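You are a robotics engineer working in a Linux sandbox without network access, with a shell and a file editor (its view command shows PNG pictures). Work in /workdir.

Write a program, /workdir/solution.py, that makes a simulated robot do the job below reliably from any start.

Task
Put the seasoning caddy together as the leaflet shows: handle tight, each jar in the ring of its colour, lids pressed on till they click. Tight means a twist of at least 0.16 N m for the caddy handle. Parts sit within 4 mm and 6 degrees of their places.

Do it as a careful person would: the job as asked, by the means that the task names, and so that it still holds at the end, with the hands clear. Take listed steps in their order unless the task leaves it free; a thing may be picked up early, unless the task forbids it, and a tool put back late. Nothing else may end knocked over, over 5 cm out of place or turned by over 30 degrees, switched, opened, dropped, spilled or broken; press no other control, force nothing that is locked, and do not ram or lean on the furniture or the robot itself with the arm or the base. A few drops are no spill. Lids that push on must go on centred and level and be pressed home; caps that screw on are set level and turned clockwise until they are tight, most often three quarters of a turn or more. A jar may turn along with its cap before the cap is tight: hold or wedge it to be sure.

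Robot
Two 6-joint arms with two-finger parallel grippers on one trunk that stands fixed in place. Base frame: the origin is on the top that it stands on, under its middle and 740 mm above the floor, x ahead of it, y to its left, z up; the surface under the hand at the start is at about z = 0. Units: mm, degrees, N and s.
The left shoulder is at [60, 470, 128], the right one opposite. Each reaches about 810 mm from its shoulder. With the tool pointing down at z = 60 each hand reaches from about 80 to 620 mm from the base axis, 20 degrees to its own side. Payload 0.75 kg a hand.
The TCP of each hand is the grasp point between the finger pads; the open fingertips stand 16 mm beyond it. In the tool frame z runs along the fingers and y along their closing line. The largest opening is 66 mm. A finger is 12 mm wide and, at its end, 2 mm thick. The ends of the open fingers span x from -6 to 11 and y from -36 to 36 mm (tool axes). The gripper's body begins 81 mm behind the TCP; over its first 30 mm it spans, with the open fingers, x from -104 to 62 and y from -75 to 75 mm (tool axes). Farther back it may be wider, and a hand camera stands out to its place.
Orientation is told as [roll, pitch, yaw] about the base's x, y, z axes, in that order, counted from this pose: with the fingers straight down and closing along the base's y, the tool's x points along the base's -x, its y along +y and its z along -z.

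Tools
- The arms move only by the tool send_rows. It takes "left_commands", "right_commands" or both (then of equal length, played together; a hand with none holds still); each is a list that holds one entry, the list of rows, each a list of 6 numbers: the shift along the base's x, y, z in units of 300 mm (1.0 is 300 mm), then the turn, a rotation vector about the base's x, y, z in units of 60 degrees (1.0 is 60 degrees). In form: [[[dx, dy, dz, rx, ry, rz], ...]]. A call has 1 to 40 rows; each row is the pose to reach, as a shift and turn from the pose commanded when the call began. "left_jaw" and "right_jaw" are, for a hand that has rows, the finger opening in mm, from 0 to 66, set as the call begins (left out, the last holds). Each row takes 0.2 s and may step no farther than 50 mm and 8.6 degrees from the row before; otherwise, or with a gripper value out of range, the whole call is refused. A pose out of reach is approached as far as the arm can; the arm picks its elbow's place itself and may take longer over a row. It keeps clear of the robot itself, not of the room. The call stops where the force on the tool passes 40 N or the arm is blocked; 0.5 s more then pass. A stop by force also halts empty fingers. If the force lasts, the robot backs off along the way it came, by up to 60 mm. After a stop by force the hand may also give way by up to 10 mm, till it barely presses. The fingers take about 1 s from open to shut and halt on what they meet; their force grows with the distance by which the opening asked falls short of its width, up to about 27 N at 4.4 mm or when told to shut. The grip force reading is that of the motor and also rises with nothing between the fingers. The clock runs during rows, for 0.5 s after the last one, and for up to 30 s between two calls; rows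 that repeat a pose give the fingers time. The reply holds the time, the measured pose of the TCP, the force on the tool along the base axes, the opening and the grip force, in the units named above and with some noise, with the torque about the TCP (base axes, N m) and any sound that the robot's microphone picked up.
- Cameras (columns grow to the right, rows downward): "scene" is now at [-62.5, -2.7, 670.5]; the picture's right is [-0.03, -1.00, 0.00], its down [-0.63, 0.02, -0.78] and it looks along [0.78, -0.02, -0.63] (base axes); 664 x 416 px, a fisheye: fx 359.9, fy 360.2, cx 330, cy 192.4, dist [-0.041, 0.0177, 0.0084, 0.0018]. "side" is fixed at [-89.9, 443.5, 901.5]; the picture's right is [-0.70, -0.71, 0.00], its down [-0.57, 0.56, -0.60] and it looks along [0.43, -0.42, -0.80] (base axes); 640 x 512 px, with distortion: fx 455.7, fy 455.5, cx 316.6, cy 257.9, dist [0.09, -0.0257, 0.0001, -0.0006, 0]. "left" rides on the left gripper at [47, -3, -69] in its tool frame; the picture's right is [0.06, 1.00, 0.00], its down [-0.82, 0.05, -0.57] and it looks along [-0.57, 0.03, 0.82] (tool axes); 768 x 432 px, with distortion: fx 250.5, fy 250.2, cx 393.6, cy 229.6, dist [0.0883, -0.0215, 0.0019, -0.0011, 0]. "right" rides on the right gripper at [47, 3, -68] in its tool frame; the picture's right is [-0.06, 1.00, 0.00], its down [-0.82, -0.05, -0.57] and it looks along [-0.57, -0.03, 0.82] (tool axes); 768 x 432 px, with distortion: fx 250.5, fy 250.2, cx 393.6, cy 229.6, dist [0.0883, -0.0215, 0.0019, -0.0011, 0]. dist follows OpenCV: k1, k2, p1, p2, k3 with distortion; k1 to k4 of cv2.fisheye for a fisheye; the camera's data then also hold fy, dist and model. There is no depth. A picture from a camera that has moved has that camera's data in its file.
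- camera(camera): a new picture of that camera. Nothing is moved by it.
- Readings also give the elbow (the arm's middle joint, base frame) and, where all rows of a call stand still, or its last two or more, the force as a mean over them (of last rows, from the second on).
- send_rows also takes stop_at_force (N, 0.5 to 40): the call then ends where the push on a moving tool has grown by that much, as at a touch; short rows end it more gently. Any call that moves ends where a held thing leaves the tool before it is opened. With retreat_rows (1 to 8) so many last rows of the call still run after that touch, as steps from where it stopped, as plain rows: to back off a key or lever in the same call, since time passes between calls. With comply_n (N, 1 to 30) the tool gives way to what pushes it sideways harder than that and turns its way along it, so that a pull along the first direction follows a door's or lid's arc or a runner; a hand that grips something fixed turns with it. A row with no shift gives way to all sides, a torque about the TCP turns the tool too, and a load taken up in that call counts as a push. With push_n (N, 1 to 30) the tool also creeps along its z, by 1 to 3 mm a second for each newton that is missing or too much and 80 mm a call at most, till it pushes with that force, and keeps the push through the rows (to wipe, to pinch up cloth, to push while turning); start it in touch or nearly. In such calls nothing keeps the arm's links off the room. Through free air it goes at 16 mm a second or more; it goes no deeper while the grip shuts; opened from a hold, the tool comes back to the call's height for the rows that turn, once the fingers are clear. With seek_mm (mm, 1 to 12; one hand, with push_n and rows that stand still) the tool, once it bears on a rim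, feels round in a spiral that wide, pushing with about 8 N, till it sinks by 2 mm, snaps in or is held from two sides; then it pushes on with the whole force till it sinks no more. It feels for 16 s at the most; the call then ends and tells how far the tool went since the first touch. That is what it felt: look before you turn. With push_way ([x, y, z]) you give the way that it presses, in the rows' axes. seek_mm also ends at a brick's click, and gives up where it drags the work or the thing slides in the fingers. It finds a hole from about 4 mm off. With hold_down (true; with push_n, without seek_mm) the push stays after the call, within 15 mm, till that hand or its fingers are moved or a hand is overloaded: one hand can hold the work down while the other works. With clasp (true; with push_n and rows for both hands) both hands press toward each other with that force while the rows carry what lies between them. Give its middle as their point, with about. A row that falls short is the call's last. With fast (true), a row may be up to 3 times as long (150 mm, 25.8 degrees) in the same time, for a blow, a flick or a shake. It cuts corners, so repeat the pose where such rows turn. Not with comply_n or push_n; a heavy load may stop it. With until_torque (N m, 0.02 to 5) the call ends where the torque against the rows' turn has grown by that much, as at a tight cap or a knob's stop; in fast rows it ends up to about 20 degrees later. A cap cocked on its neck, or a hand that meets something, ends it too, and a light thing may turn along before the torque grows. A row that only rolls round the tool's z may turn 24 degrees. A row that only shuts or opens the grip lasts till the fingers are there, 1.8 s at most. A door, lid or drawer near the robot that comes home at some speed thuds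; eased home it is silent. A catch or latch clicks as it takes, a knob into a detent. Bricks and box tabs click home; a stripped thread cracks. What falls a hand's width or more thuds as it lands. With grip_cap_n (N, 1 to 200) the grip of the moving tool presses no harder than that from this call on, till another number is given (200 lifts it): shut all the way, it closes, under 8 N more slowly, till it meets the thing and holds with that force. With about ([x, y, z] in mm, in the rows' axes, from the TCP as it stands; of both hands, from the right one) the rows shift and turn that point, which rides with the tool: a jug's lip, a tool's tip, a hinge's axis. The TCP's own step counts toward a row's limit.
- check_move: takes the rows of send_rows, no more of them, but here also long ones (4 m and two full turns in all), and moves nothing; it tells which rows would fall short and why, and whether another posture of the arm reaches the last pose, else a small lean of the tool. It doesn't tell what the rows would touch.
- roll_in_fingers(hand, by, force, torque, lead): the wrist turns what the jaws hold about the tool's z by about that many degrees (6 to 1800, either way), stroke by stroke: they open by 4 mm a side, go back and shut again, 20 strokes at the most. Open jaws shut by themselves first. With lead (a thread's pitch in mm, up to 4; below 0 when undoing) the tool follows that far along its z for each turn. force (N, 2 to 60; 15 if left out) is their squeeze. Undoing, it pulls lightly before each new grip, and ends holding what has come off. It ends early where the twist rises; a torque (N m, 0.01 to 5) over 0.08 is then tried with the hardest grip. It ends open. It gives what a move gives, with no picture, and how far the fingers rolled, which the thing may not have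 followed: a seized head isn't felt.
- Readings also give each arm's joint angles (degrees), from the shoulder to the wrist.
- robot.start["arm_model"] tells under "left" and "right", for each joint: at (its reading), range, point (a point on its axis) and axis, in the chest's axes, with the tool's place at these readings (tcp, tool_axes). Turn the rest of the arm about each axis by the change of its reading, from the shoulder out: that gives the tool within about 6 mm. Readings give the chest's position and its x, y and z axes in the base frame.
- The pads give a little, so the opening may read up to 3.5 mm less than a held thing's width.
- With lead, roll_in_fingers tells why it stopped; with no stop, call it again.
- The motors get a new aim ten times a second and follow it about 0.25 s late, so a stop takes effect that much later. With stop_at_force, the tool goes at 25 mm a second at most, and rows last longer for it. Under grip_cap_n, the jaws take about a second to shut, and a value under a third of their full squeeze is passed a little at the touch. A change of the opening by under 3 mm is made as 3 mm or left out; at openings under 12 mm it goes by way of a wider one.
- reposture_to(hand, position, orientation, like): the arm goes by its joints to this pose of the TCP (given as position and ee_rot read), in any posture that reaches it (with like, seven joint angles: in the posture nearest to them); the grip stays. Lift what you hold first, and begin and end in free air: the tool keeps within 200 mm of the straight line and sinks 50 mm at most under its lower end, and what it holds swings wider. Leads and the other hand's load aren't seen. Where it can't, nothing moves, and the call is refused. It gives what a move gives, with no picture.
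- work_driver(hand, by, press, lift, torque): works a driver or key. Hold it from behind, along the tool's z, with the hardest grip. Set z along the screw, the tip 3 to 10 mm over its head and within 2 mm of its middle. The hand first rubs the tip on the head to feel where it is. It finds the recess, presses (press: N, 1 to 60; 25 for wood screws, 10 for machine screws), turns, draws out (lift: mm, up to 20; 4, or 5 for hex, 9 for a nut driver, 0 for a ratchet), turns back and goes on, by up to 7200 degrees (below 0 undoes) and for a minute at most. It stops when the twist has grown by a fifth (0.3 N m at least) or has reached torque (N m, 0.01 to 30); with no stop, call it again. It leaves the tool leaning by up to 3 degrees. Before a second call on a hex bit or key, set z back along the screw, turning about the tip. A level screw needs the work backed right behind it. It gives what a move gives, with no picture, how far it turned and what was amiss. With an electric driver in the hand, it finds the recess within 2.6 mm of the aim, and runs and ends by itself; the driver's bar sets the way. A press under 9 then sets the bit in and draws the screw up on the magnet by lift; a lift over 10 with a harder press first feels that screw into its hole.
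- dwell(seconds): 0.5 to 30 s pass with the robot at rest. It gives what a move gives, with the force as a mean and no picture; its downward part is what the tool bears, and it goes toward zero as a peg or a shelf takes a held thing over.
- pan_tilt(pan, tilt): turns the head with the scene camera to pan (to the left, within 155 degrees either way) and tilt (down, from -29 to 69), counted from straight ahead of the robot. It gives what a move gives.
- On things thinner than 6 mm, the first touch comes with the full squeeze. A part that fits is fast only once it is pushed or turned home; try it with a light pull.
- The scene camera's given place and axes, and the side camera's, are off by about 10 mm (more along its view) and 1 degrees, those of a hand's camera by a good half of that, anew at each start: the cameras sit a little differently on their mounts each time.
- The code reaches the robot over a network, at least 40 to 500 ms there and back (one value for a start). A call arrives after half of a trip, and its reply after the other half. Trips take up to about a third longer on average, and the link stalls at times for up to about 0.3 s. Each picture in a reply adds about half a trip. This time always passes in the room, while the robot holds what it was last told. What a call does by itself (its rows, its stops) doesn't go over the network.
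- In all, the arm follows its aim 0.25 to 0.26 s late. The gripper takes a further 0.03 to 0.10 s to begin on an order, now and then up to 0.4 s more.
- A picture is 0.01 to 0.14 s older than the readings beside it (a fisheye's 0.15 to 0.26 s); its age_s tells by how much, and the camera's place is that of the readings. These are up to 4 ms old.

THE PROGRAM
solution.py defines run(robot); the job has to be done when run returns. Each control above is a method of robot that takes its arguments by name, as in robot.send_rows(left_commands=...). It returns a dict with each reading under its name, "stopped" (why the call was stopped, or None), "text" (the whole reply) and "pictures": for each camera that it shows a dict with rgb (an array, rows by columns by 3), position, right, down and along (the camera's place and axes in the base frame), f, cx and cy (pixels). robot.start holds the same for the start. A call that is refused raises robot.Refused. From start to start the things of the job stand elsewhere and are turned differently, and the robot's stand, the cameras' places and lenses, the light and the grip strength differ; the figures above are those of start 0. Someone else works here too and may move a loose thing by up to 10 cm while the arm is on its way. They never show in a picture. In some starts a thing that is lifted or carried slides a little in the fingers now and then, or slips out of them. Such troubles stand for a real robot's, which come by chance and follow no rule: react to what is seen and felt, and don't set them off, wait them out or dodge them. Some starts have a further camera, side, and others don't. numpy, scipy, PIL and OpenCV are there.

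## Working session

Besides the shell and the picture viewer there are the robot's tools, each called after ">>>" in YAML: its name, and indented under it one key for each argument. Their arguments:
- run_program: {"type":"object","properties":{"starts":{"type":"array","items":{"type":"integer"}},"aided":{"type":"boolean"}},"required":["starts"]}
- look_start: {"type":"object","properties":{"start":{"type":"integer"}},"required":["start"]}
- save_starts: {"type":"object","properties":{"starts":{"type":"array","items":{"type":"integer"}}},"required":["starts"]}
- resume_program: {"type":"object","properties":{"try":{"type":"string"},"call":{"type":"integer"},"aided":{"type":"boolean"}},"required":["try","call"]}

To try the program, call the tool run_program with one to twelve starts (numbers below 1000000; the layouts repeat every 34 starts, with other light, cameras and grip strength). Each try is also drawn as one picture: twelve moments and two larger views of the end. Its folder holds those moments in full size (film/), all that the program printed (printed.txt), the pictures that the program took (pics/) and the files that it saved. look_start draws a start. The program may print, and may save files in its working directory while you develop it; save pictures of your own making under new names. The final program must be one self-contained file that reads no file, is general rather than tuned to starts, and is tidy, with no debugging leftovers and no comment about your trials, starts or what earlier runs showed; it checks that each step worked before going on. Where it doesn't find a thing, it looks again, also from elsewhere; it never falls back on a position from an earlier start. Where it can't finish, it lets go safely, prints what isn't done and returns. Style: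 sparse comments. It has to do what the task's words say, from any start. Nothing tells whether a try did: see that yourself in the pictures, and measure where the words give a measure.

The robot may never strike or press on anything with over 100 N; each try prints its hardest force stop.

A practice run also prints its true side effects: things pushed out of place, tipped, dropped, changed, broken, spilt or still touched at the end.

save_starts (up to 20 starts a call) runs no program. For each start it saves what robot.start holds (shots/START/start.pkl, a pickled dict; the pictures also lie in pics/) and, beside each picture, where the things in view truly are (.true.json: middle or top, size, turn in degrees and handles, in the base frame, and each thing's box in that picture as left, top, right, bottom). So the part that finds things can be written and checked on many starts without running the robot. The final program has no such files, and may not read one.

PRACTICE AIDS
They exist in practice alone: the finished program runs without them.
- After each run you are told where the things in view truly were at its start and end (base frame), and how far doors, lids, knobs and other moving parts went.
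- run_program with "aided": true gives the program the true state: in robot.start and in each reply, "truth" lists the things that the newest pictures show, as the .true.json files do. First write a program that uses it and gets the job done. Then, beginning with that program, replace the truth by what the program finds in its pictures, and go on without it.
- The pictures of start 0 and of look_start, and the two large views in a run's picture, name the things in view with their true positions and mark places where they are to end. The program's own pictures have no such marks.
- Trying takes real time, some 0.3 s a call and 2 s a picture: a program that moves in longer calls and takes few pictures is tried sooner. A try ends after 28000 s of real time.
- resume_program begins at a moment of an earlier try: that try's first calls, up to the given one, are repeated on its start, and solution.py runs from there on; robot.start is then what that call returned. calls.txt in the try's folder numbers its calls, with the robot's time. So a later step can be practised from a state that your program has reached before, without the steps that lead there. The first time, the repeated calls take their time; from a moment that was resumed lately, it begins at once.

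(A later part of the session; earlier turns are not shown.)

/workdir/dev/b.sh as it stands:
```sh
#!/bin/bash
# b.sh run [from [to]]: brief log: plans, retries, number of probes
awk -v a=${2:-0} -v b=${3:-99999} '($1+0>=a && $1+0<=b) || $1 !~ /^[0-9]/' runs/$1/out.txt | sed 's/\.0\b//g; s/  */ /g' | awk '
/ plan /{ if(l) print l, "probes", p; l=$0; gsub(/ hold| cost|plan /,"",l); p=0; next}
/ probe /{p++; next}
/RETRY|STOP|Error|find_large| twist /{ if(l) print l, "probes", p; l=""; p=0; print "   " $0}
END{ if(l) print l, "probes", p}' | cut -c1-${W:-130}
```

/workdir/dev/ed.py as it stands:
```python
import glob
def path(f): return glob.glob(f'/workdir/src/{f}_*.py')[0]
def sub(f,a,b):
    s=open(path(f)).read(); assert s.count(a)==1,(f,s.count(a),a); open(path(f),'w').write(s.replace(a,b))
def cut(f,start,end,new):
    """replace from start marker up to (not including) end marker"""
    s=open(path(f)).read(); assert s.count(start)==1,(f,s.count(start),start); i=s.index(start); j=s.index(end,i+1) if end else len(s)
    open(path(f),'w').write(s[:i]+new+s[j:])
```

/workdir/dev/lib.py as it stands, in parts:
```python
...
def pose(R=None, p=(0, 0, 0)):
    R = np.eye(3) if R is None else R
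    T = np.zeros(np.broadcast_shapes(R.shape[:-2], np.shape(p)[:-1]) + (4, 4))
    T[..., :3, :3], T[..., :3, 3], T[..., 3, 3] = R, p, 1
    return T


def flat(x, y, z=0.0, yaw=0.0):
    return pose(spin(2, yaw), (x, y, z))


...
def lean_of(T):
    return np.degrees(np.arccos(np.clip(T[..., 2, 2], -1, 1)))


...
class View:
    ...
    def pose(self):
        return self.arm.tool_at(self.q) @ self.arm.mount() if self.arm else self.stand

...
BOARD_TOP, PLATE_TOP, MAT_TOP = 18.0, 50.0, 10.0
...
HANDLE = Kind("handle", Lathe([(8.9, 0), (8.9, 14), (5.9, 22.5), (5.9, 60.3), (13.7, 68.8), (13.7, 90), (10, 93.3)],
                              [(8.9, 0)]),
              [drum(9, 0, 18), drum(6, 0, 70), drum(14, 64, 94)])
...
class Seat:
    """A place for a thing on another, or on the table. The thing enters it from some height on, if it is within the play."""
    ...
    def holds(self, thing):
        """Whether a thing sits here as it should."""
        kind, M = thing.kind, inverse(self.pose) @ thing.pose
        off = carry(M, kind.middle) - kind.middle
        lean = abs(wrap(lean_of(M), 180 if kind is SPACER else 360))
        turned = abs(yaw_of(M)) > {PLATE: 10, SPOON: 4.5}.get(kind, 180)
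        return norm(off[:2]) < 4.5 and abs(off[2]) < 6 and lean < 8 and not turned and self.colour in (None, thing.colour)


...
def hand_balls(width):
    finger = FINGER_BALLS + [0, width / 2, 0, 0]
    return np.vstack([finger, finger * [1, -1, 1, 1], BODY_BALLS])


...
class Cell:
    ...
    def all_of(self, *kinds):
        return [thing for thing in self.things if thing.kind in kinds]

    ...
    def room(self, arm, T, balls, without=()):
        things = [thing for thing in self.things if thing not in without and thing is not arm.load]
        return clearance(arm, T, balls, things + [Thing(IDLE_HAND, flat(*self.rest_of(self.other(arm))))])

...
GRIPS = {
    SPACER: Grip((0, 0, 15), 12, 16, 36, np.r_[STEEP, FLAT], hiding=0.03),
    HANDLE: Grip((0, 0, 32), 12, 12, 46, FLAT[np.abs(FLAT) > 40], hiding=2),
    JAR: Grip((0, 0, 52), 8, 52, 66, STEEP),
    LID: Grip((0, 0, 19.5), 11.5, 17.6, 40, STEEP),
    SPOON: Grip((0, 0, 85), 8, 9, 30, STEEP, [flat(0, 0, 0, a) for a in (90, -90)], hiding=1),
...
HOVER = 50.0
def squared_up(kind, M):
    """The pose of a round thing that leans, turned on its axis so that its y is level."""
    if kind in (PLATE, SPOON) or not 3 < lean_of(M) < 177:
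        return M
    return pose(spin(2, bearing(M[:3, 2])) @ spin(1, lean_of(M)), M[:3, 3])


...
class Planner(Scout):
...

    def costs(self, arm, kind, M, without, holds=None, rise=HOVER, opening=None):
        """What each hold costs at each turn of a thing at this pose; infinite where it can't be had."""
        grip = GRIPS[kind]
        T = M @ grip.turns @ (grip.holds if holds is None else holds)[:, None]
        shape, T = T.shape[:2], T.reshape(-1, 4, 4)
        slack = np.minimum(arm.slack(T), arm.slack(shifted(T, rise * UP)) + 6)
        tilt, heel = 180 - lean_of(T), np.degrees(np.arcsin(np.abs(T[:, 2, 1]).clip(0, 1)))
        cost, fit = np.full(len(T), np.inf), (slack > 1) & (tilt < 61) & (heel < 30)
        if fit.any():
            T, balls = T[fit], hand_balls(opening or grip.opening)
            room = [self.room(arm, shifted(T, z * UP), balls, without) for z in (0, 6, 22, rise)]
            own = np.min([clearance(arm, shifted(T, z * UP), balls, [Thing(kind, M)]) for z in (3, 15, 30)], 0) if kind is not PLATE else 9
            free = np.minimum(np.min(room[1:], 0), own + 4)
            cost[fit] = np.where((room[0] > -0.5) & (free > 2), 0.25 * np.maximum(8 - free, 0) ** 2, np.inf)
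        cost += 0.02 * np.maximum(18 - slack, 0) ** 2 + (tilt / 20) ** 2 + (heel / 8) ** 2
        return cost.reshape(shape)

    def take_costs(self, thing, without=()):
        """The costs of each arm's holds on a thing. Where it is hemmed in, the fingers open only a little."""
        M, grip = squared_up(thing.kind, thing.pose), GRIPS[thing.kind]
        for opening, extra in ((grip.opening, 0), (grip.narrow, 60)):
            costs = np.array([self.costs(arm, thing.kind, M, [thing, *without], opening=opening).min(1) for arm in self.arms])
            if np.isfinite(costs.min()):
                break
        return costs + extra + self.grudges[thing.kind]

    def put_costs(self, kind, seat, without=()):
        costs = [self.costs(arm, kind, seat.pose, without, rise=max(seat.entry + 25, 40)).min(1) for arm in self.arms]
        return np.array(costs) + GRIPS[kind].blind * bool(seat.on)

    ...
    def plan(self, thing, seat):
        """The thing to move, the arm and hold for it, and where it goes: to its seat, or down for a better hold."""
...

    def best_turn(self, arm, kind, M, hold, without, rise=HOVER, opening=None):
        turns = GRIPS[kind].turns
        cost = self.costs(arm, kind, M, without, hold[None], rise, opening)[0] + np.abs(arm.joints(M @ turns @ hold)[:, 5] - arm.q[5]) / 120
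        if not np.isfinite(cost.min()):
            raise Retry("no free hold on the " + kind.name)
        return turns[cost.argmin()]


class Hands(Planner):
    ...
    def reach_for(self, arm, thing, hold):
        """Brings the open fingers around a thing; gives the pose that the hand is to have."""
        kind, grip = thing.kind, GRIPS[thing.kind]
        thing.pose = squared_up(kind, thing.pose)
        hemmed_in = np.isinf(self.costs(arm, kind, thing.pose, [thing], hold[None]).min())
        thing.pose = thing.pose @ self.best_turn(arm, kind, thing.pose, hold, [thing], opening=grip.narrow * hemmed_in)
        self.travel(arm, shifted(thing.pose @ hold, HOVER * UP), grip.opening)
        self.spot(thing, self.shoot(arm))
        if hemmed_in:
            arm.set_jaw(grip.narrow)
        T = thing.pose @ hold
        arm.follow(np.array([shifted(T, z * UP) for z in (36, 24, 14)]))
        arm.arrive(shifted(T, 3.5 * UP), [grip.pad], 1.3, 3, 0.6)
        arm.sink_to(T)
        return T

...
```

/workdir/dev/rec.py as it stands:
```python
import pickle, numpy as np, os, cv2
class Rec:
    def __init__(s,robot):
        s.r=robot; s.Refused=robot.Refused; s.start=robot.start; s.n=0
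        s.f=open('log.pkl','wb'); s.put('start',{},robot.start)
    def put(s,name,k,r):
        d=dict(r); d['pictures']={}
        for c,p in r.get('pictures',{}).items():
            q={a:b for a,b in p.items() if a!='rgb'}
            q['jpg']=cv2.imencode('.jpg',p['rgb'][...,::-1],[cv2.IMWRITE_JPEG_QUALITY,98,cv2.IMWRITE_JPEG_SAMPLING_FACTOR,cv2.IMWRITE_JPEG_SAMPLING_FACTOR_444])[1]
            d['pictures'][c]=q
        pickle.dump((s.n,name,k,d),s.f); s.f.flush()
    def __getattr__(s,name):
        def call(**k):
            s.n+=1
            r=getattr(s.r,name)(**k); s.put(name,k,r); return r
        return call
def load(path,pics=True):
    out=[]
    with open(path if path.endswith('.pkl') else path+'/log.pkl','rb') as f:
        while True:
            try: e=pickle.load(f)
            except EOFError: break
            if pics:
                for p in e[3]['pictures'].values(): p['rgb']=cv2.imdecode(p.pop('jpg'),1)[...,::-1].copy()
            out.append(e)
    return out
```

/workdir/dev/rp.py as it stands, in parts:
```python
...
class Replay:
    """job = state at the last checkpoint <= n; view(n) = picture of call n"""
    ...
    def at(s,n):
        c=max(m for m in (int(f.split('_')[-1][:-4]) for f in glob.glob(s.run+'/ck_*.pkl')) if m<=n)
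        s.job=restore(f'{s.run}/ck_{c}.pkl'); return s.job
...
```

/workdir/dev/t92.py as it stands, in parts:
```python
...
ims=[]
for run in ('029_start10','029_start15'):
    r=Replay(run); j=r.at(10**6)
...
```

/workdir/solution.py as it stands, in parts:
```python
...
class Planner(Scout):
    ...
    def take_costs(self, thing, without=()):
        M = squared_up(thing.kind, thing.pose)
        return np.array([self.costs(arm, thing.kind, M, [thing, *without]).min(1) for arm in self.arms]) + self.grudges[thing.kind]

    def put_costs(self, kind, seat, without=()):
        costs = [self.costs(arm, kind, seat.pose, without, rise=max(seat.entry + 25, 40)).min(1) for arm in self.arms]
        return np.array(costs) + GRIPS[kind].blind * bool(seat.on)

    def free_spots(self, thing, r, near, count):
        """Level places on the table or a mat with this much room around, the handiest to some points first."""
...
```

```bash
cd /workdir && cat > dev/e22.py <<'E'
from ed import *
sub('j',"holds=None, rise=HOVER, opening=None):","holds=None, rise=HOVER, tight=False):")
sub('j',"hand_balls(opening or grip.opening)","hand_balls(grip.narrow if tight else grip.opening)")
sub('j',"cost[fit] = np.where((room[0] > -0.5) & (free > 2), 0.25 * np.maximum(8 - free, 0) ** 2, np.inf)",
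 "cost[fit] = np.where(np.minimum(room[0] + 2.5, free) > 2 - 3 * tight, 0.25 * np.maximum(8 - free, 0) ** 2 + 60 * tight, np.inf)")
cut('j',"        M, grip = squared_up(thing.kind, thing.pose), GRIPS","    def put_costs(self",'''        M = squared_up(thing.kind, thing.pose)
        for tight in (False, True):
            costs = np.array([self.costs(arm, thing.kind, M, [thing, *without], tight=tight).min(1) for arm in self.arms])
            if np.isfinite(costs.min()):
                break
        return costs + self.grudges[thing.kind]

''')
sub('j',"without, rise=HOVER, opening=None):","without, rise=HOVER, tight=False):")
sub('j',"hold[None], rise, opening)[0]","hold[None], rise, tight)[0]")
sub('j',"hemmed_in = np.isinf","tight = np.isinf")
sub('j',"opening=grip.narrow * hemmed_in)","tight=tight)")
sub('j',"if hemmed_in:","if tight:")
E
python3 dev/e22.py && python3 build.py && cat > dev/t91.py <<'E'
from rp import *
for run in ('029_start10','029_start15'):
    r=Replay(run); j=r.at(10**6)
    h=j.all_of(HANDLE)[0]; g=GRIPS[HANDLE]
    print(j.take_costs(h).round(1))
    seat=Seat(j.base, flat(0, 0, PLATE_TOP + 4), 8, 1.3)
    print(j.put_costs(HANDLE,seat,[h]).round(1))
    t,side,hold,s=j.plan(h,seat); print(t.name,side,hold,s is seat,s.pose[:3,3].round(),lean_of(s.pose))
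E
python3 dev/t91.py; cat build.py; dev/b.sh 029_start15 | tail -12;  grep -h 'seated spoon' runs/029_start6/out.txt | tail -5
```

```text
[[77.4 67.3 65.3 66.  67.1 68.4 75.2 82.7 67.9 66.7 65.7 65.  65.6 77.1]
 [79.4 79.8  inf  inf  inf  inf  inf  inf  inf  inf  inf  inf  inf 77.3]]
[[  inf   inf   inf   inf 114.   96.9  80.1   5.1   6.9   9.    inf   inf
    inf   inf]
 [  inf   inf   inf   inf 114.   96.9  80.1   5.1   6.9   9.    inf   inf
    inf   inf]]
handle 0 8 True [ 281. -118.   54.] 0.0
[[81.6 73.9 75.1 76.7 78.5 80.3 82.3 80.7 79.  77.5 76.  74.7 73.7 79.1]
 [ inf  inf  inf  inf  inf  inf  inf  inf  inf  inf  inf  inf  inf  inf]]
[[  inf   inf   inf   inf 114.   96.9  80.1   5.1   6.9   9.    inf   inf
    inf   inf]
 [  inf   inf   inf   inf 114.   96.9  80.1   5.1   6.9   9.    inf   inf
    inf   inf]]
handle 0 7 True [296. -82.  54.] 0.0
# build.py final | build.py dbg [runs/X/ck_N.pkl [dev/experiment.py]]
import glob,sys,re
src=''.join(open(f).read() for f in sorted(glob.glob('/workdir/src/[a-z]_*.py')))
dbg=open('/workdir/dev/dbg.py').read()
open('/workdir/dev/lib.py','w').write(src+'\n'+dbg)
if len(sys.argv)>1:
    if sys.argv[1]=='final': src=''.join(l for l in src.splitlines(True) if not l.rstrip().endswith('#DBG'))
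    else:
        src+='\n'+dbg+'\nimport sys; sys.path.insert(0,"/workdir/dev")\nfrom rec import Rec\nRESUME=%r\n'%('/workdir/'+sys.argv[2] if len(sys.argv)>2 and sys.argv[2]!='-' else None)
        src+=open('/workdir/dev/x3.py').read()+(open(sys.argv[3]).read() if len(sys.argv)>3 else '')
    compile(src,'solution.py','exec')
    open('/workdir/solution.py','w').write(src.rstrip()+'\n')
112 spacer [208 240 22.9] 0.01 left 7 2.73 0.00 0.00 to [213 -159 18.1] 0.00 True probes 1
135 spacer [201 349 13.7] 0.00 left 3 0.28 0.00 0.00 to [378 -3.5 18.7] 0.00 True probes 1
158 spacer [197 283 13.2] 0.00 left 4 0.00 0.00 0.00 to [218 1.1 18.3] 0.00 True probes 1
179 plate [329 159 22.9] 0.00 left 49 0.00 0.00 0.00 to [296 -81 50.6] 0.00 True probes 1
   203 RETRY no hold on the handle gets it to its place
   213 RETRY no hold on the handle gets it to its place
   224 RETRY no hold on the handle gets it to its place
   235 RETRY no hold on the handle gets it to its place
   246 RETRY no hold on the handle gets it to its place
   257 RETRY no hold on the handle gets it to its place
   268 RETRY no hold on the handle gets it to its place
   279 RETRY no hold on the handle gets it to its place
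597 seated spoon 0.63 [0.9 -0.8 0 0.2 -0.8 -0.1] T[-1.7 2.0 0.4] tilt 1/0 yaw 1.3
621 seated spoon 0.59 [-4.0 2.6 0 -0.2 2.3 -5.3] T[-2.5 5.5 -0.1] tilt 2/0 yaw -3.9
646 seated spoon 0.56 [-0.6 -0.5 0 -0.1 0 4.0] T[-2.5 2.5 -0.5] tilt 0/0 yaw -0.6
669 seated spoon 0.63 [0.5 1.3 0 0.6 0.2 -0.4] T[-1.6 3.2 -0.3] tilt 1/0 yaw -0.1
698 seated spoon 0.45 [1.5 1.0 0 0.4 -0.2 -0.1] T[-1.9 3.1 -0.2] tilt 0/0 yaw 0.3
```

```bash
cd /workdir && cat > dev/e23.py <<'E'
from ed import *
sub('j',"cost[fit] = np.where(np.minimum(room[0] + 2.5, free) > 2 - 3 * tight, 0.25 * np.maximum(8 - free, 0) ** 2 + 60 * tight, np.inf)",
 """graze = np.maximum(2 - np.minimum(room[0] + 2.5, free), 0)
            cost[fit] = np.where(graze <= 3 * tight, 0.25 * np.maximum(8 - free, 0) ** 2 + 5 * graze ** 2 + 60 * tight, np.inf)""")
sub('e',"SPOON: 4.5}","SPOON: 3.5}")
E
python3 dev/e23.py && python3 build.py && python3 dev/t91.py; cat dev/x3.py; python3 build.py dbg runs/029_start15/ck_203.pkl
```

```text
[[77.4 67.3 65.3 66.  67.1 68.4 75.2 86.3 67.9 66.7 65.7 65.  65.6 77.1]
 [79.4 79.8  inf  inf  inf  inf  inf  inf  inf  inf  inf  inf  inf 77.3]]
[[  inf   inf   inf   inf 114.   96.9  80.1   5.1   6.9   9.    inf   inf
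    inf   inf]
 [  inf   inf   inf   inf 114.   96.9  80.1   5.1   6.9   9.    inf   inf
    inf   inf]]
handle 0 8 True [ 281. -118.   54.] 0.0
[[81.6 76.3 80.9 83.8 86.9 92.3 95.1 91.2 90.2 86.  83.2 79.5 76.  82.3]
 [ inf  inf  inf  inf  inf  inf  inf  inf  inf  inf  inf  inf  inf  inf]]
[[  inf   inf   inf   inf 114.   96.9  80.1   5.1   6.9   9.    inf   inf
    inf   inf]
 [  inf   inf   inf   inf 114.   96.9  80.1   5.1   6.9   9.    inf   inf
    inf   inf]]
handle 0 9 True [296. -82.  54.] 0.0
_run=run
def run(robot):
    import traceback
    robot=Rec(robot); DBG.update(out=open('out.txt','w'),arm=open('arm.txt','w'),robot=robot)
    try:
        if RESUME:
            robot.n=int(RESUME.split('_')[-1][:-4]); job=restore(RESUME)
            if 'experiment' in globals(): experiment(job,robot)
            else:
                try: job.work()
                except (GiveUp,Retry) as why: print('Stop:',why); dbg('STOP',why)
                finally: job.wind_up()
        else: _run(robot)
    except Exception:
        dbg(traceback.format_exc()); print(traceback.format_exc()[-300:])
    import resource; dbg('mem',resource.getrusage(0).ru_maxrss//1024,'cpu',resource.getrusage(0).ru_utime)
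```

>>> resume_program:
  try: "029_start15"
  call: 203
  aided: true

```text
start 15: the program ran to its end; ended at 1256 s after 441 calls; force stops 0; side effects: none; picture: runs/030_start15/film.png
truly, at the start (base frame, mm): caddy base middle [293.0, -81.0, 31.0], turned -92.0 degrees; brass spacer middle [192.0, 283.0, 13.0], turned 63.0 degrees; brass spacer middle [203.0, 240.0, 23.0], turned 47.0 degrees; brass spacer middle [248.0, 359.0, 13.0], turned -133.0 degrees; brass spacer middle [196.0, 349.0, 13.0], turned 105.0 degrees; jar holder plate middle [325.0, 160.0, 23.0], turned -90.0 degrees; chilli flake jar middle [518.0, -391.0, 33.0], turned 69.0 degrees; seasoning spoon middle [433.0, -269.0, 65.0], turned -93.0 degrees; sugar jar middle [366.0, -325.0, 43.0], turned -18.0 degrees; seasoning spoon middle [429.0, -339.0, 65.0], turned -93.0 degrees; peanut jar middle [344.0, -410.0, 43.0], turned -93.0 degrees; seasoning spoon middle [425.0, -409.0, 65.0], turned -93.0 degrees; green chilli jar middle [316.0, -541.0, 40.0], turned -162.0 degrees; seasoning spoon middle [421.0, -479.0, 65.0], turned -93.0 degrees; caddy handle middle [493.0, 64.0, 12.0], turned 5.0 degrees; jar lid middle [480.0, -490.0, 13.0], turned 47.0 degrees
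truly, at the end (base frame, mm): caddy base middle [293.0, -79.0, 31.0], turned -91.0 degrees; brass spacer middle [215.0, 2.0, 31.0], turned 49.0 degrees; brass spacer middle [211.0, -158.0, 31.0], turned -5.0 degrees; brass spacer middle [371.0, -160.0, 31.0], turned -97.0 degrees; brass spacer middle [375.0, -1.0, 31.0], turned -19.0 degrees; jar holder plate middle [293.0, -79.0, 37.0], turned -91.0 degrees; chilli flake jar middle [251.0, -35.0, 51.0], turned 82.0 degrees; seasoning spoon middle [368.0, -81.0, 73.0], turned 87.0 degrees; sugar jar middle [250.0, -119.0, 51.0], turned 40.0 degrees; seasoning spoon middle [296.0, -5.0, 73.0], turned 178.0 degrees; peanut jar middle [335.0, -37.0, 51.0], turned -47.0 degrees; seasoning spoon middle [220.0, -78.0, 73.0], turned -92.0 degrees; green chilli jar middle [333.0, -121.0, 51.0], turned -83.0 degrees; seasoning spoon middle [291.0, -153.0, 73.0], turned -2.0 degrees; caddy handle middle [293.0, -79.0, 97.0], turned -99.0 degrees; jar lid middle [250.0, -119.0, 91.0], turned 90.0 degrees
```

```bash
cd /workdir && dev/b.sh 030_start15 | head -5; python3 build.py final && wc solution.py && grep -n 'dbg\|DBG\|open(' solution.py; head -30 solution.py
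```

```text
203 handle [496 61.3 12.1] 85.21 left 9 92.22 73.51 5.06 to [296 -81.5 54] 0.00 True probes 1
   367 twist 5 -117.11 0.09 0.30 [1.1 0.3 6.1]
371 jar [367 -326 42.9] 0.02 right 4 0.00 0.00 0.00 to [253 -121 18.3] 0.00 True probes 1
393 jar [345 -412 43.6] 0.02 right 4 0.00 0.00 0.00 to [339 -39.4 18.2] 0.00 True probes 1
416 jar [519 -393 32.9] 0.02 right 4 0.00 0.00 0.00 to [255 -36.9 18.2] 0.00 True probes 1
 1895 11912 92762 solution.py
"""Assembles the seasoning caddy: spacers, plate, handle, jars, lids, spoons. Units: mm, degrees."""
import functools
import itertools

import cv2
import numpy as np
from scipy.spatial.transform import Rotation

UP = np.array([0.0, 0.0, 1.0])
DOWNWARD = np.diag([-1.0, 1.0, -1.0])
CORNERS = np.array([(1, 1), (-1, 1), (-1, -1), (1, -1)], float)


class Retry(Exception):
    """A step went wrong in a way that a fresh look at the doubted thing may mend."""

    def __init__(self, why, doubted=None):
        super().__init__(why)
        self.doubted = doubted


class GiveUp(Exception):
    """The job can't be finished."""


# ---------------------------------------------------------------- geometry

def norm(v, axis=-1):
    return np.sqrt(np.sum(np.square(v), axis=axis))
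```

>>> run_program:
  starts: [44]

```text
start 44: the program ran to its end; ended at 1073 s after 679 calls; force stops 0; side effects: none; picture: runs/031_start44/film.png
truly, at the start (base frame, mm): caddy base middle [287.0, -122.0, 31.0], turned -88.0 degrees; brass spacer middle [185.0, 266.0, 13.0], turned -125.0 degrees; brass spacer middle [232.0, 330.0, 8.0], turned 179.0 degrees; brass spacer middle [499.0, 213.0, 13.0], turned -116.0 degrees; brass spacer middle [290.0, 286.0, 23.0], turned -114.0 degrees; jar holder plate middle [298.0, 121.0, 23.0], turned -68.0 degrees; chilli flake jar middle [454.0, -194.0, 33.0], turned -74.0 degrees; seasoning spoon middle [410.0, -307.0, 65.0], turned -89.0 degrees; sugar jar middle [330.0, -372.0, 43.0], turned -89.0 degrees; seasoning spoon middle [410.0, -377.0, 65.0], turned -89.0 degrees; peanut jar middle [331.0, -454.0, 43.0], turned -89.0 degrees; seasoning spoon middle [411.0, -447.0, 65.0], turned -89.0 degrees; green chilli jar middle [415.0, -596.0, 38.0], turned 81.0 degrees; seasoning spoon middle [412.0, -517.0, 65.0], turned -89.0 degrees; caddy handle middle [494.0, 15.0, 12.0], turned -4.0 degrees; jar lid middle [349.0, -276.0, 23.0], turned 152.0 degrees
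truly, at the end (base frame, mm): caddy base middle [288.0, -124.0, 31.0], turned -90.0 degrees; brass spacer middle [368.0, -203.0, 31.0], turned -156.0 degrees; brass spacer middle [209.0, -45.0, 31.0], turned -6.0 degrees; brass spacer middle [369.0, -44.0, 31.0], turned 96.0 degrees; brass spacer middle [209.0, -205.0, 31.0], turned -129.0 degrees; jar holder plate middle [288.0, -124.0, 37.0], turned -90.0 degrees; chilli flake jar middle [244.0, -83.0, 51.0], turned -89.0 degrees; seasoning spoon middle [287.0, -198.0, 73.0], turned 1.0 degrees; sugar jar middle [245.0, -168.0, 51.0], turned 1.0 degrees; seasoning spoon middle [362.0, -124.0, 73.0], turned 90.0 degrees; peanut jar middle [328.0, -82.0, 51.0], turned -28.0 degrees; seasoning spoon middle [288.0, -50.0, 73.0], turned -180.0 degrees; green chilli jar middle [330.0, -165.0, 51.0], turned 158.0 degrees; seasoning spoon middle [213.0, -126.0, 73.0], turned -90.0 degrees; caddy handle middle [288.0, -124.0, 97.0], turned -114.0 degrees; jar lid middle [328.0, -82.0, 91.0], turned 123.0 degrees
```

View /workdir/runs/031_start44/film.png

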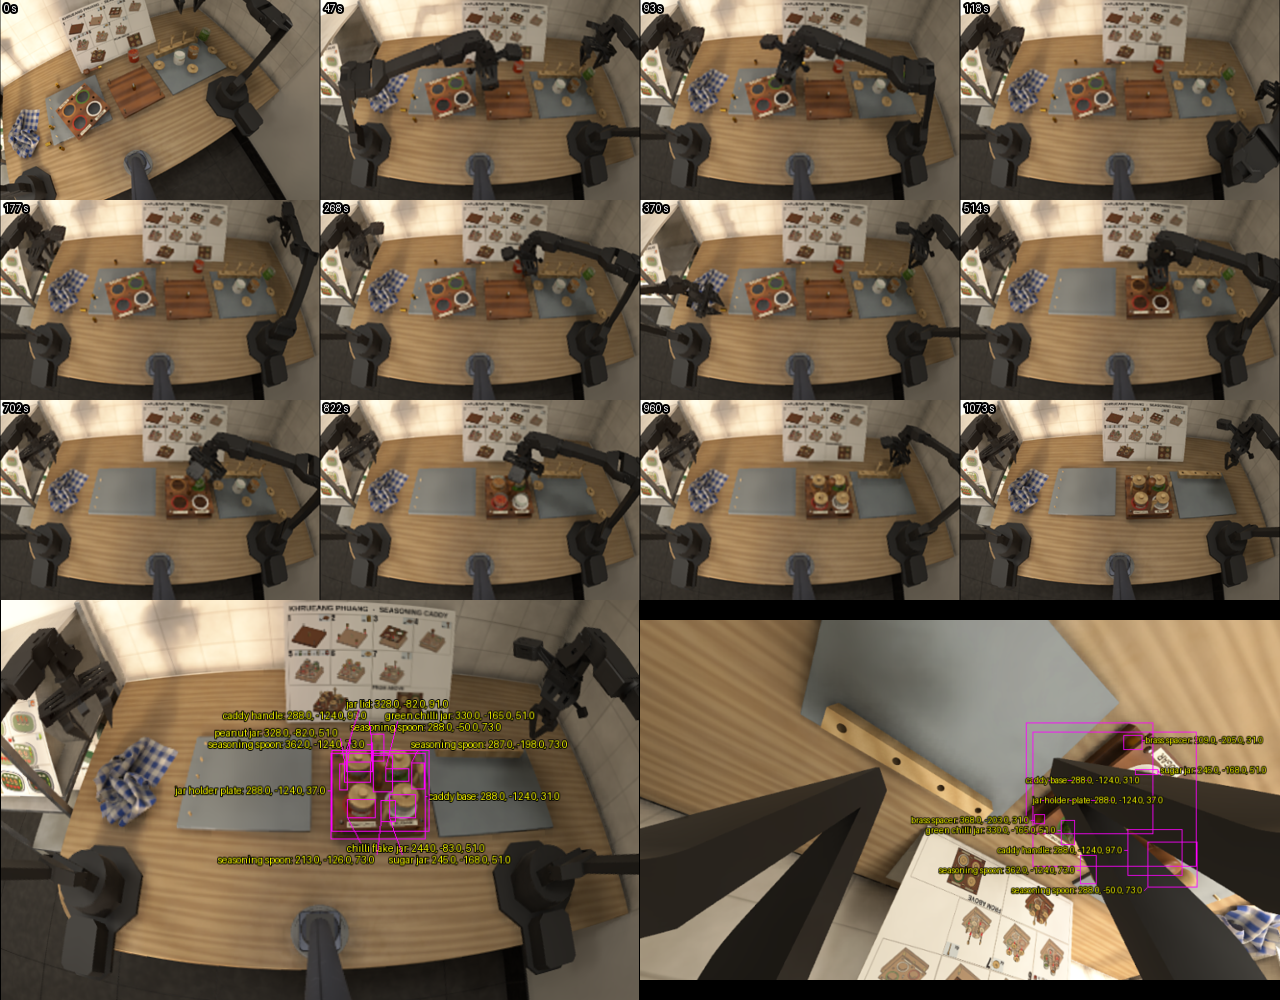

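```bash
cd /workdir && cat runs/031_start44/printed.txt; ls runs/031_start44; grep -c snap runs/031_start44/calls.txt; sed -n 1,5p runs/031_start44/calls.txt; cp solution.py final_031.py; python3 build.py dbg
```

```text
calls.txt
film
film.png
pics
printed.txt
solution.py
0
1 1.6 s send_rows
2 3.4 s send_rows
3 4.8 s pan_tilt
4 5.9 s dwell
5 6.0 s camera
```

>>> run_program:
  starts: [51,52,53,55,56,57,58,59]
  aided: true

```text
start 51: the program ran to its end; ended at 1694 s after 842 calls; force stops 0; side effects: none; picture: runs/032_start51/film.png
truly, at the start (base frame, mm): caddy base middle [293.0, -140.0, 31.0], turned -90.0 degrees; brass spacer middle [138.0, 242.0, 13.0], turned -176.0 degrees; brass spacer middle [505.0, 107.0, 13.0], turned -44.0 degrees; brass spacer middle [399.0, 272.0, 23.0], turned -1.0 degrees; brass spacer middle [185.0, 321.0, 13.0], turned -87.0 degrees; jar holder plate middle [315.0, 114.0, 23.0], turned -89.0 degrees; chilli flake jar middle [221.0, -446.0, 43.0], turned -94.0 degrees; seasoning spoon middle [420.0, -310.0, 65.0], turned -90.0 degrees; sugar jar middle [340.0, -374.0, 43.0], turned -90.0 degrees; seasoning spoon middle [420.0, -380.0, 65.0], turned -90.0 degrees; peanut jar middle [340.0, -456.0, 43.0], turned -90.0 degrees; seasoning spoon middle [420.0, -450.0, 65.0], turned -90.0 degrees; green chilli jar middle [512.0, -549.0, 33.0], turned 36.0 degrees; seasoning spoon middle [420.0, -520.0, 65.0], turned -90.0 degrees; caddy handle middle [454.0, 207.0, 17.0], turned 23.0 degrees; jar lid middle [453.0, -246.0, 20.0], turned -11.0 degrees
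truly, at the end (base frame, mm): caddy base middle [293.0, -139.0, 31.0], turned -90.0 degrees; brass spacer middle [373.0, -219.0, 31.0], turned 94.0 degrees; brass spacer middle [213.0, -59.0, 31.0], turned -88.0 degrees; brass spacer middle [213.0, -220.0, 31.0], turned -90.0 degrees; brass spacer middle [373.0, -60.0, 31.0], turned -94.0 degrees; jar holder plate middle [294.0, -139.0, 37.0], turned -90.0 degrees; chilli flake jar middle [252.0, -97.0, 51.0], turned -65.0 degrees; seasoning spoon middle [220.0, -140.0, 73.0], turned -90.0 degrees; sugar jar middle [250.0, -182.0, 51.0], turned -27.0 degrees; seasoning spoon middle [293.0, -213.0, 73.0], turned 0.0 degrees; peanut jar middle [336.0, -97.0, 51.0], turned -30.0 degrees; seasoning spoon middle [368.0, -139.0, 73.0], turned 90.0 degrees; green chilli jar middle [337.0, -180.0, 51.0], turned 96.0 degrees; seasoning spoon middle [295.0, -65.0, 73.0], turned 179.0 degrees; caddy handle middle [293.0, -139.0, 97.0], turned 112.0 degrees; jar lid middle [337.0, -180.0, 91.0], turned -9.0 degrees

start 52: the program ran to its end; ended at 1156 s after 716 calls; force stops 0; side effects: none; picture: runs/032_start52/film.png
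truly, at the start (base frame, mm): caddy base middle [300.0, -30.0, 31.0], turned -90.0 degrees; brass spacer middle [176.0, 328.0, 8.0], turned -82.0 degrees; brass spacer middle [477.0, 362.0, 13.0], turned -134.0 degrees; brass spacer middle [513.0, 288.0, 13.0], turned 121.0 degrees; brass spacer middle [296.0, 408.0, 13.0], turned 167.0 degrees; jar holder plate middle [325.0, 210.0, 23.0], turned -90.0 degrees; chilli flake jar middle [363.0, -173.0, 43.0], turned -21.0 degrees; seasoning spoon middle [420.0, -210.0, 65.0], turned -90.0 degrees; sugar jar middle [331.0, -269.0, 43.0], turned 13.0 degrees; seasoning spoon middle [420.0, -280.0, 65.0], turned -90.0 degrees; peanut jar middle [326.0, -365.0, 43.0], turned -47.0 degrees; seasoning spoon middle [420.0, -350.0, 65.0], turned -90.0 degrees; green chilli jar middle [207.0, -511.0, 33.0], turned -22.0 degrees; seasoning spoon middle [420.0, -420.0, 65.0], turned -90.0 degrees; caddy handle middle [219.0, 418.0, 18.0], turned 50.0 degrees; jar lid middle [447.0, -118.0, 13.0], turned 55.0 degrees
truly, at the end (base frame, mm): caddy base middle [300.0, -30.0, 31.0], turned -90.0 degrees; brass spacer middle [220.0, 49.0, 31.0], turned 119.0 degrees; brass spacer middle [219.0, -110.0, 31.0], turned 161.0 degrees; brass spacer middle [381.0, 49.0, 31.0], turned 90.0 degrees; brass spacer middle [379.0, -111.0, 31.0], turned 62.0 degrees; jar holder plate middle [299.0, -31.0, 37.0], turned -90.0 degrees; chilli flake jar middle [257.0, 10.0, 51.0], turned -95.0 degrees; seasoning spoon middle [223.0, -29.0, 73.0], turned -90.0 degrees; sugar jar middle [257.0, -72.0, 51.0], turned -2.0 degrees; seasoning spoon middle [373.0, -32.0, 73.0], turned 88.0 degrees; peanut jar middle [343.0, 12.0, 51.0], turned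 28.0 degrees; seasoning spoon middle [298.0, 43.0, 73.0], turned 180.0 degrees; green chilli jar middle [340.0, -73.0, 51.0], turned 69.0 degrees; seasoning spoon middle [298.0, -104.0, 73.0], turned 0.0 degrees; caddy handle middle [300.0, -30.0, 97.0], turned 53.0 degrees; jar lid middle [340.0, -73.0, 91.0], turned 99.0 degrees

start 53: the program ran to its end; ended at 1134 s after 747 calls; force stops 0; side effects: none; picture: runs/032_start53/film.png
truly, at the start (base frame, mm): caddy base middle [285.0, -40.0, 31.0], turned -91.0 degrees; brass spacer middle [232.0, 379.0, 23.0], turned -134.0 degrees; brass spacer middle [512.0, 257.0, 13.0], turned 84.0 degrees; brass spacer middle [470.0, 226.0, 13.0], turned 96.0 degrees; brass spacer middle [285.0, 88.0, 13.0], turned -95.0 degrees; jar holder plate middle [325.0, 210.0, 23.0], turned -90.0 degrees; chilli flake jar middle [268.0, -207.0, 43.0], turned 13.0 degrees; seasoning spoon middle [420.0, -210.0, 65.0], turned -90.0 degrees; sugar jar middle [353.0, -276.0, 43.0], turned -3.0 degrees; seasoning spoon middle [420.0, -280.0, 65.0], turned -90.0 degrees; peanut jar middle [340.0, -356.0, 43.0], turned -90.0 degrees; seasoning spoon middle [420.0, -350.0, 65.0], turned -90.0 degrees; green chilli jar middle [249.0, -449.0, 43.0], turned -109.0 degrees; seasoning spoon middle [420.0, -420.0, 65.0], turned -90.0 degrees; caddy handle middle [348.0, 389.0, 19.0], turned 25.0 degrees; jar lid middle [145.0, -134.0, 13.0], turned 176.0 degrees
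truly, at the end (base frame, mm): caddy base middle [286.0, -39.0, 31.0], turned -91.0 degrees; brass spacer middle [204.0, -118.0, 31.0], turned 36.0 degrees; brass spacer middle [208.0, 42.0, 31.0], turned 51.0 degrees; brass spacer middle [363.0, -122.0, 31.0], turned -112.0 degrees; jar holder plate middle [285.0, -40.0, 37.0], turned -92.0 degrees; chilli flake jar middle [245.0, 2.0, 51.0], turned -5.0 degrees; seasoning spoon middle [212.0, -38.0, 73.0], turned -91.0 degrees; sugar jar middle [241.0, -82.0, 51.0], turned 55.0 degrees; seasoning spoon middle [359.0, -40.0, 73.0], turned 89.0 degrees; peanut jar middle [329.0, -1.0, 51.0], turned 42.0 degrees; seasoning spoon middle [283.0, -115.0, 73.0], turned -2.0 degrees; green chilli jar middle [326.0, -84.0, 51.0], turned -51.0 degrees; seasoning spoon middle [287.0, 34.0, 73.0], turned 179.0 degrees; caddy handle middle [286.0, -39.0, 97.0], turned 28.0 degrees; jar lid middle [245.0, 2.0, 91.0], turned 130.0 degrees; jar lid middle [329.0, -1.0, 91.0], turned -31.0 degrees

start 55: the program ran to its end; ended at 1108 s after 681 calls; force stops 0; side effects: none; picture: runs/032_start55/film.png
truly, at the start (base frame, mm): caddy base middle [316.0, -132.0, 31.0], turned -91.0 degrees; brass spacer middle [183.0, 260.0, 23.0], turned -155.0 degrees; brass spacer middle [161.0, 328.0, 13.0], turned -88.0 degrees; brass spacer middle [480.0, 297.0, 13.0], turned 160.0 degrees; brass spacer middle [149.0, 35.0, 8.0], turned 87.0 degrees; jar holder plate middle [295.0, 114.0, 23.0], turned -93.0 degrees; chilli flake jar middle [341.0, -297.0, 43.0], turned -91.0 degrees; seasoning spoon middle [421.0, -317.0, 65.0], turned -91.0 degrees; sugar jar middle [339.0, -379.0, 43.0], turned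 -91.0 degrees; seasoning spoon middle [419.0, -387.0, 65.0], turned -91.0 degrees; peanut jar middle [291.0, -456.0, 43.0], turned -102.0 degrees; seasoning spoon middle [417.0, -457.0, 65.0], turned -91.0 degrees; green chilli jar middle [475.0, -418.0, 33.0], turned -95.0 degrees; seasoning spoon middle [415.0, -527.0, 65.0], turned -91.0 degrees; caddy handle middle [267.0, 301.0, 17.0], turned 35.0 degrees; jar lid middle [222.0, -525.0, 23.0], turned 86.0 degrees
truly, at the end (base frame, mm): caddy base middle [315.0, -133.0, 31.0], turned -91.0 degrees; brass spacer middle [398.0, -55.0, 31.0], turned -172.0 degrees; brass spacer middle [393.0, -214.0, 31.0], turned -142.0 degrees; brass spacer middle [233.0, -212.0, 31.0], turned 141.0 degrees; brass spacer middle [237.0, -52.0, 31.0], turned 11.0 degrees; jar holder plate middle [316.0, -132.0, 37.0], turned -91.0 degrees; chilli flake jar middle [274.0, -89.0, 51.0], turned -93.0 degrees; seasoning spoon middle [241.0, -131.0, 73.0], turned -91.0 degrees; sugar jar middle [274.0, -172.0, 51.0], turned -108.0 degrees; seasoning spoon middle [318.0, -57.0, 73.0], turned 179.0 degrees; peanut jar middle [357.0, -91.0, 51.0], turned -28.0 degrees; seasoning spoon middle [390.0, -134.0, 73.0], turned 89.0 degrees; green chilli jar middle [357.0, -174.0, 51.0], turned -6.0 degrees; seasoning spoon middle [314.0, -206.0, 73.0], turned -1.0 degrees; caddy handle middle [315.0, -133.0, 97.0], turned -108.0 degrees; jar lid middle [357.0, -174.0, 91.0], turned -170.0 degrees

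start 56: the program ran to its end; ended at 1133 s after 742 calls; force stops 0; side effects: none; picture: runs/032_start56/film.png
truly, at the start (base frame, mm): caddy base middle [300.0, -80.0, 31.0], turned -90.0 degrees; brass spacer middle [179.0, 257.0, 8.0], turned 91.0 degrees; brass spacer middle [269.0, 334.0, 13.0], turned -117.0 degrees; brass spacer middle [334.0, 355.0, 13.0], turned -81.0 degrees; brass spacer middle [214.0, 202.0, 23.0], turned 64.0 degrees; jar holder plate middle [335.0, 147.0, 23.0], turned -87.0 degrees; chilli flake jar middle [445.0, -190.0, 39.0], turned 103.0 degrees; seasoning spoon middle [420.0, -260.0, 65.0], turned -90.0 degrees; sugar jar middle [340.0, -324.0, 43.0], turned -90.0 degrees; seasoning spoon middle [420.0, -330.0, 65.0], turned -90.0 degrees; peanut jar middle [340.0, -406.0, 43.0], turned -90.0 degrees; seasoning spoon middle [420.0, -400.0, 65.0], turned -90.0 degrees; green chilli jar middle [209.0, -449.0, 43.0], turned -115.0 degrees; seasoning spoon middle [420.0, -470.0, 65.0], turned -90.0 degrees; caddy handle middle [493.0, 248.0, 12.0], turned 50.0 degrees; jar lid middle [159.0, -187.0, 13.0], turned -72.0 degrees
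truly, at the end (base frame, mm): caddy base middle [298.0, -80.0, 31.0], turned -91.0 degrees; brass spacer middle [220.0, 1.0, 31.0], turned 70.0 degrees; brass spacer middle [217.0, -159.0, 31.0], turned -108.0 degrees; brass spacer middle [380.0, -1.0, 31.0], turned -28.0 degrees; brass spacer middle [378.0, -160.0, 31.0], turned 20.0 degrees; jar holder plate middle [299.0, -81.0, 37.0], turned -91.0 degrees; chilli flake jar middle [258.0, -38.0, 51.0], turned 125.0 degrees; seasoning spoon middle [226.0, -83.0, 73.0], turned -91.0 degrees; sugar jar middle [257.0, -121.0, 51.0], turned -65.0 degrees; seasoning spoon middle [373.0, -83.0, 73.0], turned 89.0 degrees; peanut jar middle [342.0, -39.0, 51.0], turned 44.0 degrees; seasoning spoon middle [301.0, -6.0, 73.0], turned 179.0 degrees; green chilli jar middle [339.0, -122.0, 51.0], turned -101.0 degrees; seasoning spoon middle [298.0, -155.0, 73.0], turned -1.0 degrees; caddy handle middle [298.0, -80.0, 97.0], turned 96.0 degrees; jar lid middle [257.0, -121.0, 91.0], turned -87.0 degrees

start 57: the program ran to its end; ended at 981 s after 642 calls; force stops 0; side effects: none; picture: runs/032_start57/film.png
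truly, at the start (base frame, mm): caddy base middle [263.0, -3.0, 31.0], turned -87.0 degrees; brass spacer middle [225.0, 352.0, 23.0], turned -138.0 degrees; brass spacer middle [442.0, 136.0, 23.0], turned 121.0 degrees; brass spacer middle [518.0, 269.0, 13.0], turned -115.0 degrees; brass spacer middle [135.0, 354.0, 13.0], turned -170.0 degrees; jar holder plate middle [322.0, 231.0, 23.0], turned -89.0 degrees; chilli flake jar middle [327.0, -528.0, 33.0], turned 87.0 degrees; seasoning spoon middle [415.0, -209.0, 65.0], turned -92.0 degrees; sugar jar middle [321.0, -267.0, 43.0], turned -55.0 degrees; seasoning spoon middle [412.0, -279.0, 65.0], turned -92.0 degrees; peanut jar middle [329.0, -352.0, 43.0], turned -92.0 degrees; seasoning spoon middle [410.0, -349.0, 65.0], turned -92.0 degrees; green chilli jar middle [503.0, -418.0, 33.0], turned -18.0 degrees; seasoning spoon middle [407.0, -419.0, 65.0], turned -92.0 degrees; caddy handle middle [494.0, 379.0, 12.0], turned 11.0 degrees; jar lid middle [466.0, 41.0, 13.0], turned -170.0 degrees
truly, at the end (base frame, mm): caddy base middle [263.0, -2.0, 31.0], turned -87.0 degrees; brass spacer middle [188.0, -86.0, 31.0], turned -75.0 degrees; brass spacer middle [347.0, -77.0, 31.0], turned 94.0 degrees; brass spacer middle [338.0, 81.0, 31.0], turned -143.0 degrees; brass spacer middle [179.0, 73.0, 31.0], turned 178.0 degrees; jar holder plate middle [263.0, -3.0, 37.0], turned -87.0 degrees; chilli flake jar middle [220.0, 37.0, 51.0], turned 138.0 degrees; seasoning spoon middle [259.0, 70.0, 73.0], turned -177.0 degrees; sugar jar middle [223.0, -49.0, 51.0], turned -37.0 degrees; seasoning spoon middle [266.0, -78.0, 73.0], turned 3.0 degrees; peanut jar middle [304.0, 42.0, 51.0], turned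 166.0 degrees; seasoning spoon middle [189.0, -7.0, 73.0], turned -87.0 degrees; green chilli jar middle [306.0, -42.0, 51.0], turned 29.0 degrees; seasoning spoon middle [337.0, 0.0, 73.0], turned 92.0 degrees; caddy handle middle [263.0, -2.0, 97.0], turned 164.0 degrees; jar lid middle [220.0, 37.0, 91.0], turned 162.0 degrees

start 58: the program ran to its end; ended at 1243 s after 725 calls; force stops 0; side effects: none; picture: runs/032_start58/film.png
truly, at the start (base frame, mm): caddy base middle [254.0, -115.0, 31.0], turned -88.0 degrees; brass spacer middle [189.0, 262.0, 8.0], turned -94.0 degrees; brass spacer middle [148.0, 27.0, 13.0], turned 33.0 degrees; brass spacer middle [285.0, 267.0, 23.0], turned 90.0 degrees; brass spacer middle [511.0, 271.0, 13.0], turned -90.0 degrees; jar holder plate middle [326.0, 141.0, 23.0], turned -94.0 degrees; chilli flake jar middle [347.0, -288.0, 43.0], turned 85.0 degrees; seasoning spoon middle [433.0, -310.0, 65.0], turned -89.0 degrees; sugar jar middle [354.0, -375.0, 43.0], turned -89.0 degrees; seasoning spoon middle [434.0, -380.0, 65.0], turned -89.0 degrees; peanut jar middle [354.0, -457.0, 43.0], turned -89.0 degrees; seasoning spoon middle [434.0, -450.0, 65.0], turned -89.0 degrees; green chilli jar middle [411.0, -607.0, 33.0], turned -167.0 degrees; seasoning spoon middle [435.0, -520.0, 65.0], turned -89.0 degrees; caddy handle middle [401.0, 266.0, 22.0], turned 51.0 degrees; jar lid middle [325.0, -548.0, 23.0], turned 42.0 degrees
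truly, at the end (base frame, mm): caddy base middle [253.0, -114.0, 31.0], turned -89.0 degrees; brass spacer middle [171.0, -36.0, 31.0], turned -175.0 degrees; brass spacer middle [335.0, -193.0, 31.0], turned 5.0 degrees; brass spacer middle [331.0, -32.0, 31.0], turned -34.0 degrees; brass spacer middle [175.0, -197.0, 31.0], turned -179.0 degrees; jar holder plate middle [253.0, -115.0, 37.0], turned -89.0 degrees; chilli flake jar middle [209.0, -74.0, 51.0], turned 41.0 degrees; seasoning spoon middle [179.0, -118.0, 73.0], turned -88.0 degrees; sugar jar middle [211.0, -158.0, 51.0], turned -41.0 degrees; seasoning spoon middle [327.0, -113.0, 73.0], turned 91.0 degrees; peanut jar middle [294.0, -72.0, 51.0], turned -59.0 degrees; seasoning spoon middle [254.0, -190.0, 73.0], turned 1.0 degrees; green chilli jar middle [294.0, -157.0, 51.0], turned -46.0 degrees; seasoning spoon middle [252.0, -41.0, 73.0], turned -178.0 degrees; caddy handle middle [253.0, -114.0, 97.0], turned 54.0 degrees; jar lid middle [211.0, -158.0, 91.0], turned 103.0 degrees

start 59: the program ran to its end; ended at 1216 s after 689 calls; force stops 0; side effects: none; picture: runs/032_start59/film.png
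truly, at the start (base frame, mm): caddy base middle [278.0, -22.0, 31.0], turned -89.0 degrees; brass spacer middle [185.0, 325.0, 13.0], turned 120.0 degrees; brass spacer middle [442.0, 217.0, 23.0], turned -141.0 degrees; brass spacer middle [247.0, 344.0, 23.0], turned -43.0 degrees; brass spacer middle [454.0, 331.0, 13.0], turned -8.0 degrees; jar holder plate middle [321.0, 203.0, 23.0], turned -89.0 degrees; chilli flake jar middle [174.0, -232.0, 38.0], turned 95.0 degrees; seasoning spoon middle [420.0, -210.0, 65.0], turned -90.0 degrees; sugar jar middle [319.0, -282.0, 43.0], turned 163.0 degrees; seasoning spoon middle [420.0, -280.0, 65.0], turned -90.0 degrees; peanut jar middle [340.0, -356.0, 43.0], turned -90.0 degrees; seasoning spoon middle [420.0, -350.0, 65.0], turned -90.0 degrees; green chilli jar middle [390.0, -499.0, 38.0], turned -7.0 degrees; seasoning spoon middle [420.0, -420.0, 65.0], turned -90.0 degrees; caddy handle middle [499.0, 432.0, 12.0], turned 89.0 degrees; jar lid middle [262.0, -174.0, 23.0], turned 129.0 degrees
truly, at the end (base frame, mm): caddy base middle [278.0, -21.0, 31.0], turned -89.0 degrees; brass spacer middle [359.0, -100.0, 31.0], turned -169.0 degrees; brass spacer middle [200.0, -102.0, 31.0], turned -86.0 degrees; brass spacer middle [357.0, 60.0, 31.0], turned -35.0 degrees; jar holder plate middle [279.0, -20.0, 37.0], turned -89.0 degrees; chilli flake jar middle [237.0, 20.0, 51.0], turned 73.0 degrees; seasoning spoon middle [281.0, -94.0, 73.0], turned 1.0 degrees; sugar jar middle [238.0, -64.0, 51.0], turned -165.0 degrees; seasoning spoon middle [205.0, -23.0, 73.0], turned -89.0 degrees; peanut jar middle [321.0, 23.0, 51.0], turned -13.0 degrees; seasoning spoon middle [279.0, 54.0, 73.0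], turned -179.0 degrees; green chilli jar middle [323.0, -63.0, 51.0], turned 69.0 degrees; seasoning spoon middle [352.0, -20.0, 73.0], turned 89.0 degrees; caddy handle middle [278.0, -21.0, 97.0], turned 63.0 degrees; jar lid middle [321.0, 23.0, 91.0], turned 131.0 degrees; jar lid middle [238.0, -64.0, 91.0], turned -51.0 degrees
```

```bash
cd /workdir; for s in 51 52 53 55 56 57 58 59; do echo "== $s $(cat runs/032_start$s/printed.txt) snaps $(grep -c 'press.*snap' runs/032_start$s/out.txt)"; dev/b.sh 032_start$s | grep -v 'True probes [12]$' | cut -c1-150; done
```

```text
== 51  snaps 4
   539 twist 5 -116.48 0.10 0.30 [2.6 -1.4 6.3]
== 52  snaps 4
144 spacer [175 327 8.4] 89.33 left 9 22.41 0.00 0.00 to [155 77 8] 90.00 False probes 1
   370 twist 5 -100.67 0.07 0.32 [1.2 -0.8 8.5]
== 53  snaps 4
   376 twist 4 155.19 0.07 0.23 [3.5 5.1 7.4]
== 55  snaps 4
87 spacer [162 328 13.4] 0.01 left 4 12.00 0.00 0.00 to [125 -15 0] 0.00 False probes 1
174 spacer [150 34.4 8.1] 91.17 left 9 22.41 0.00 0.00 to [125 77 8] 90.00 False probes 1
   404 twist 5 -117.16 0.06 0.37 [2 0.4 6.5]
== 56  snaps 4
213 handle [493 244 12.6] 86.35 left 12 22.71 1.35 5.06 to [228 135 18.7] 86.00 False probes 1
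   393 twist 4 154.69 0.08 0.26 [0.5 0.3 5.1]
397 jar [448 -192 34.3] 12.61 right 3 0.21 0.07 0.00 to [257 -41.7 17.9] 0.01 True probes 4
== 57  snaps 4
   352 twist 5 -116.79 0.08 0.28 [2.8 -7.2 8.1]
== 58  snaps 4
170 spacer [187 262 6.7] 92.09 left 18 10.03 0.01 0.00 to [172 -37.5 18.7] 0.00 True probes 0
   177 RETRY the hand was stopped: stopped in row 5 (left hand): the held thing left the tool; the commanded pose is now the measu
   179 RETRY the spacer has slipped out of the fingers
188 spacer [161 288 7.4] 91.36 left 19 11.23 1.00 0.00 to [172 -37.5 18.7] 0.00 True probes 0
   198 RETRY the hand was stopped: stopped in row 1 (left hand): the held thing left the tool; the commanded pose is now the measu
   200 RETRY the spacer has slipped out of the fingers
   421 twist 5 -116.92 0.08 0.34 [1.6 0.7 6.1]
581 lid [205 -448 19.7] 23.10 right 1 2.09 0.12 0.00 to [295 -156 80.8] 0.00 True probes 0
   589 RETRY the fingers missed the lid
== 59  snaps 4
106 spacer [246 346 23.1] 0.00 left 3 0.28 0.00 0.00 to [203 -102 18.7] 0.00 True probes 0
   108 RETRY the spacer is not where it was thought to be
   378 twist 4 155.31 0.07 0.21 [1.3 3.7 6.9]
546 lid [196 -383 19.7] 22.54 right 2 0.73 0.00 0.00 to [241 -62.5 80.8] 0.00 True probes 0
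   554 RETRY the fingers missed the lid
```

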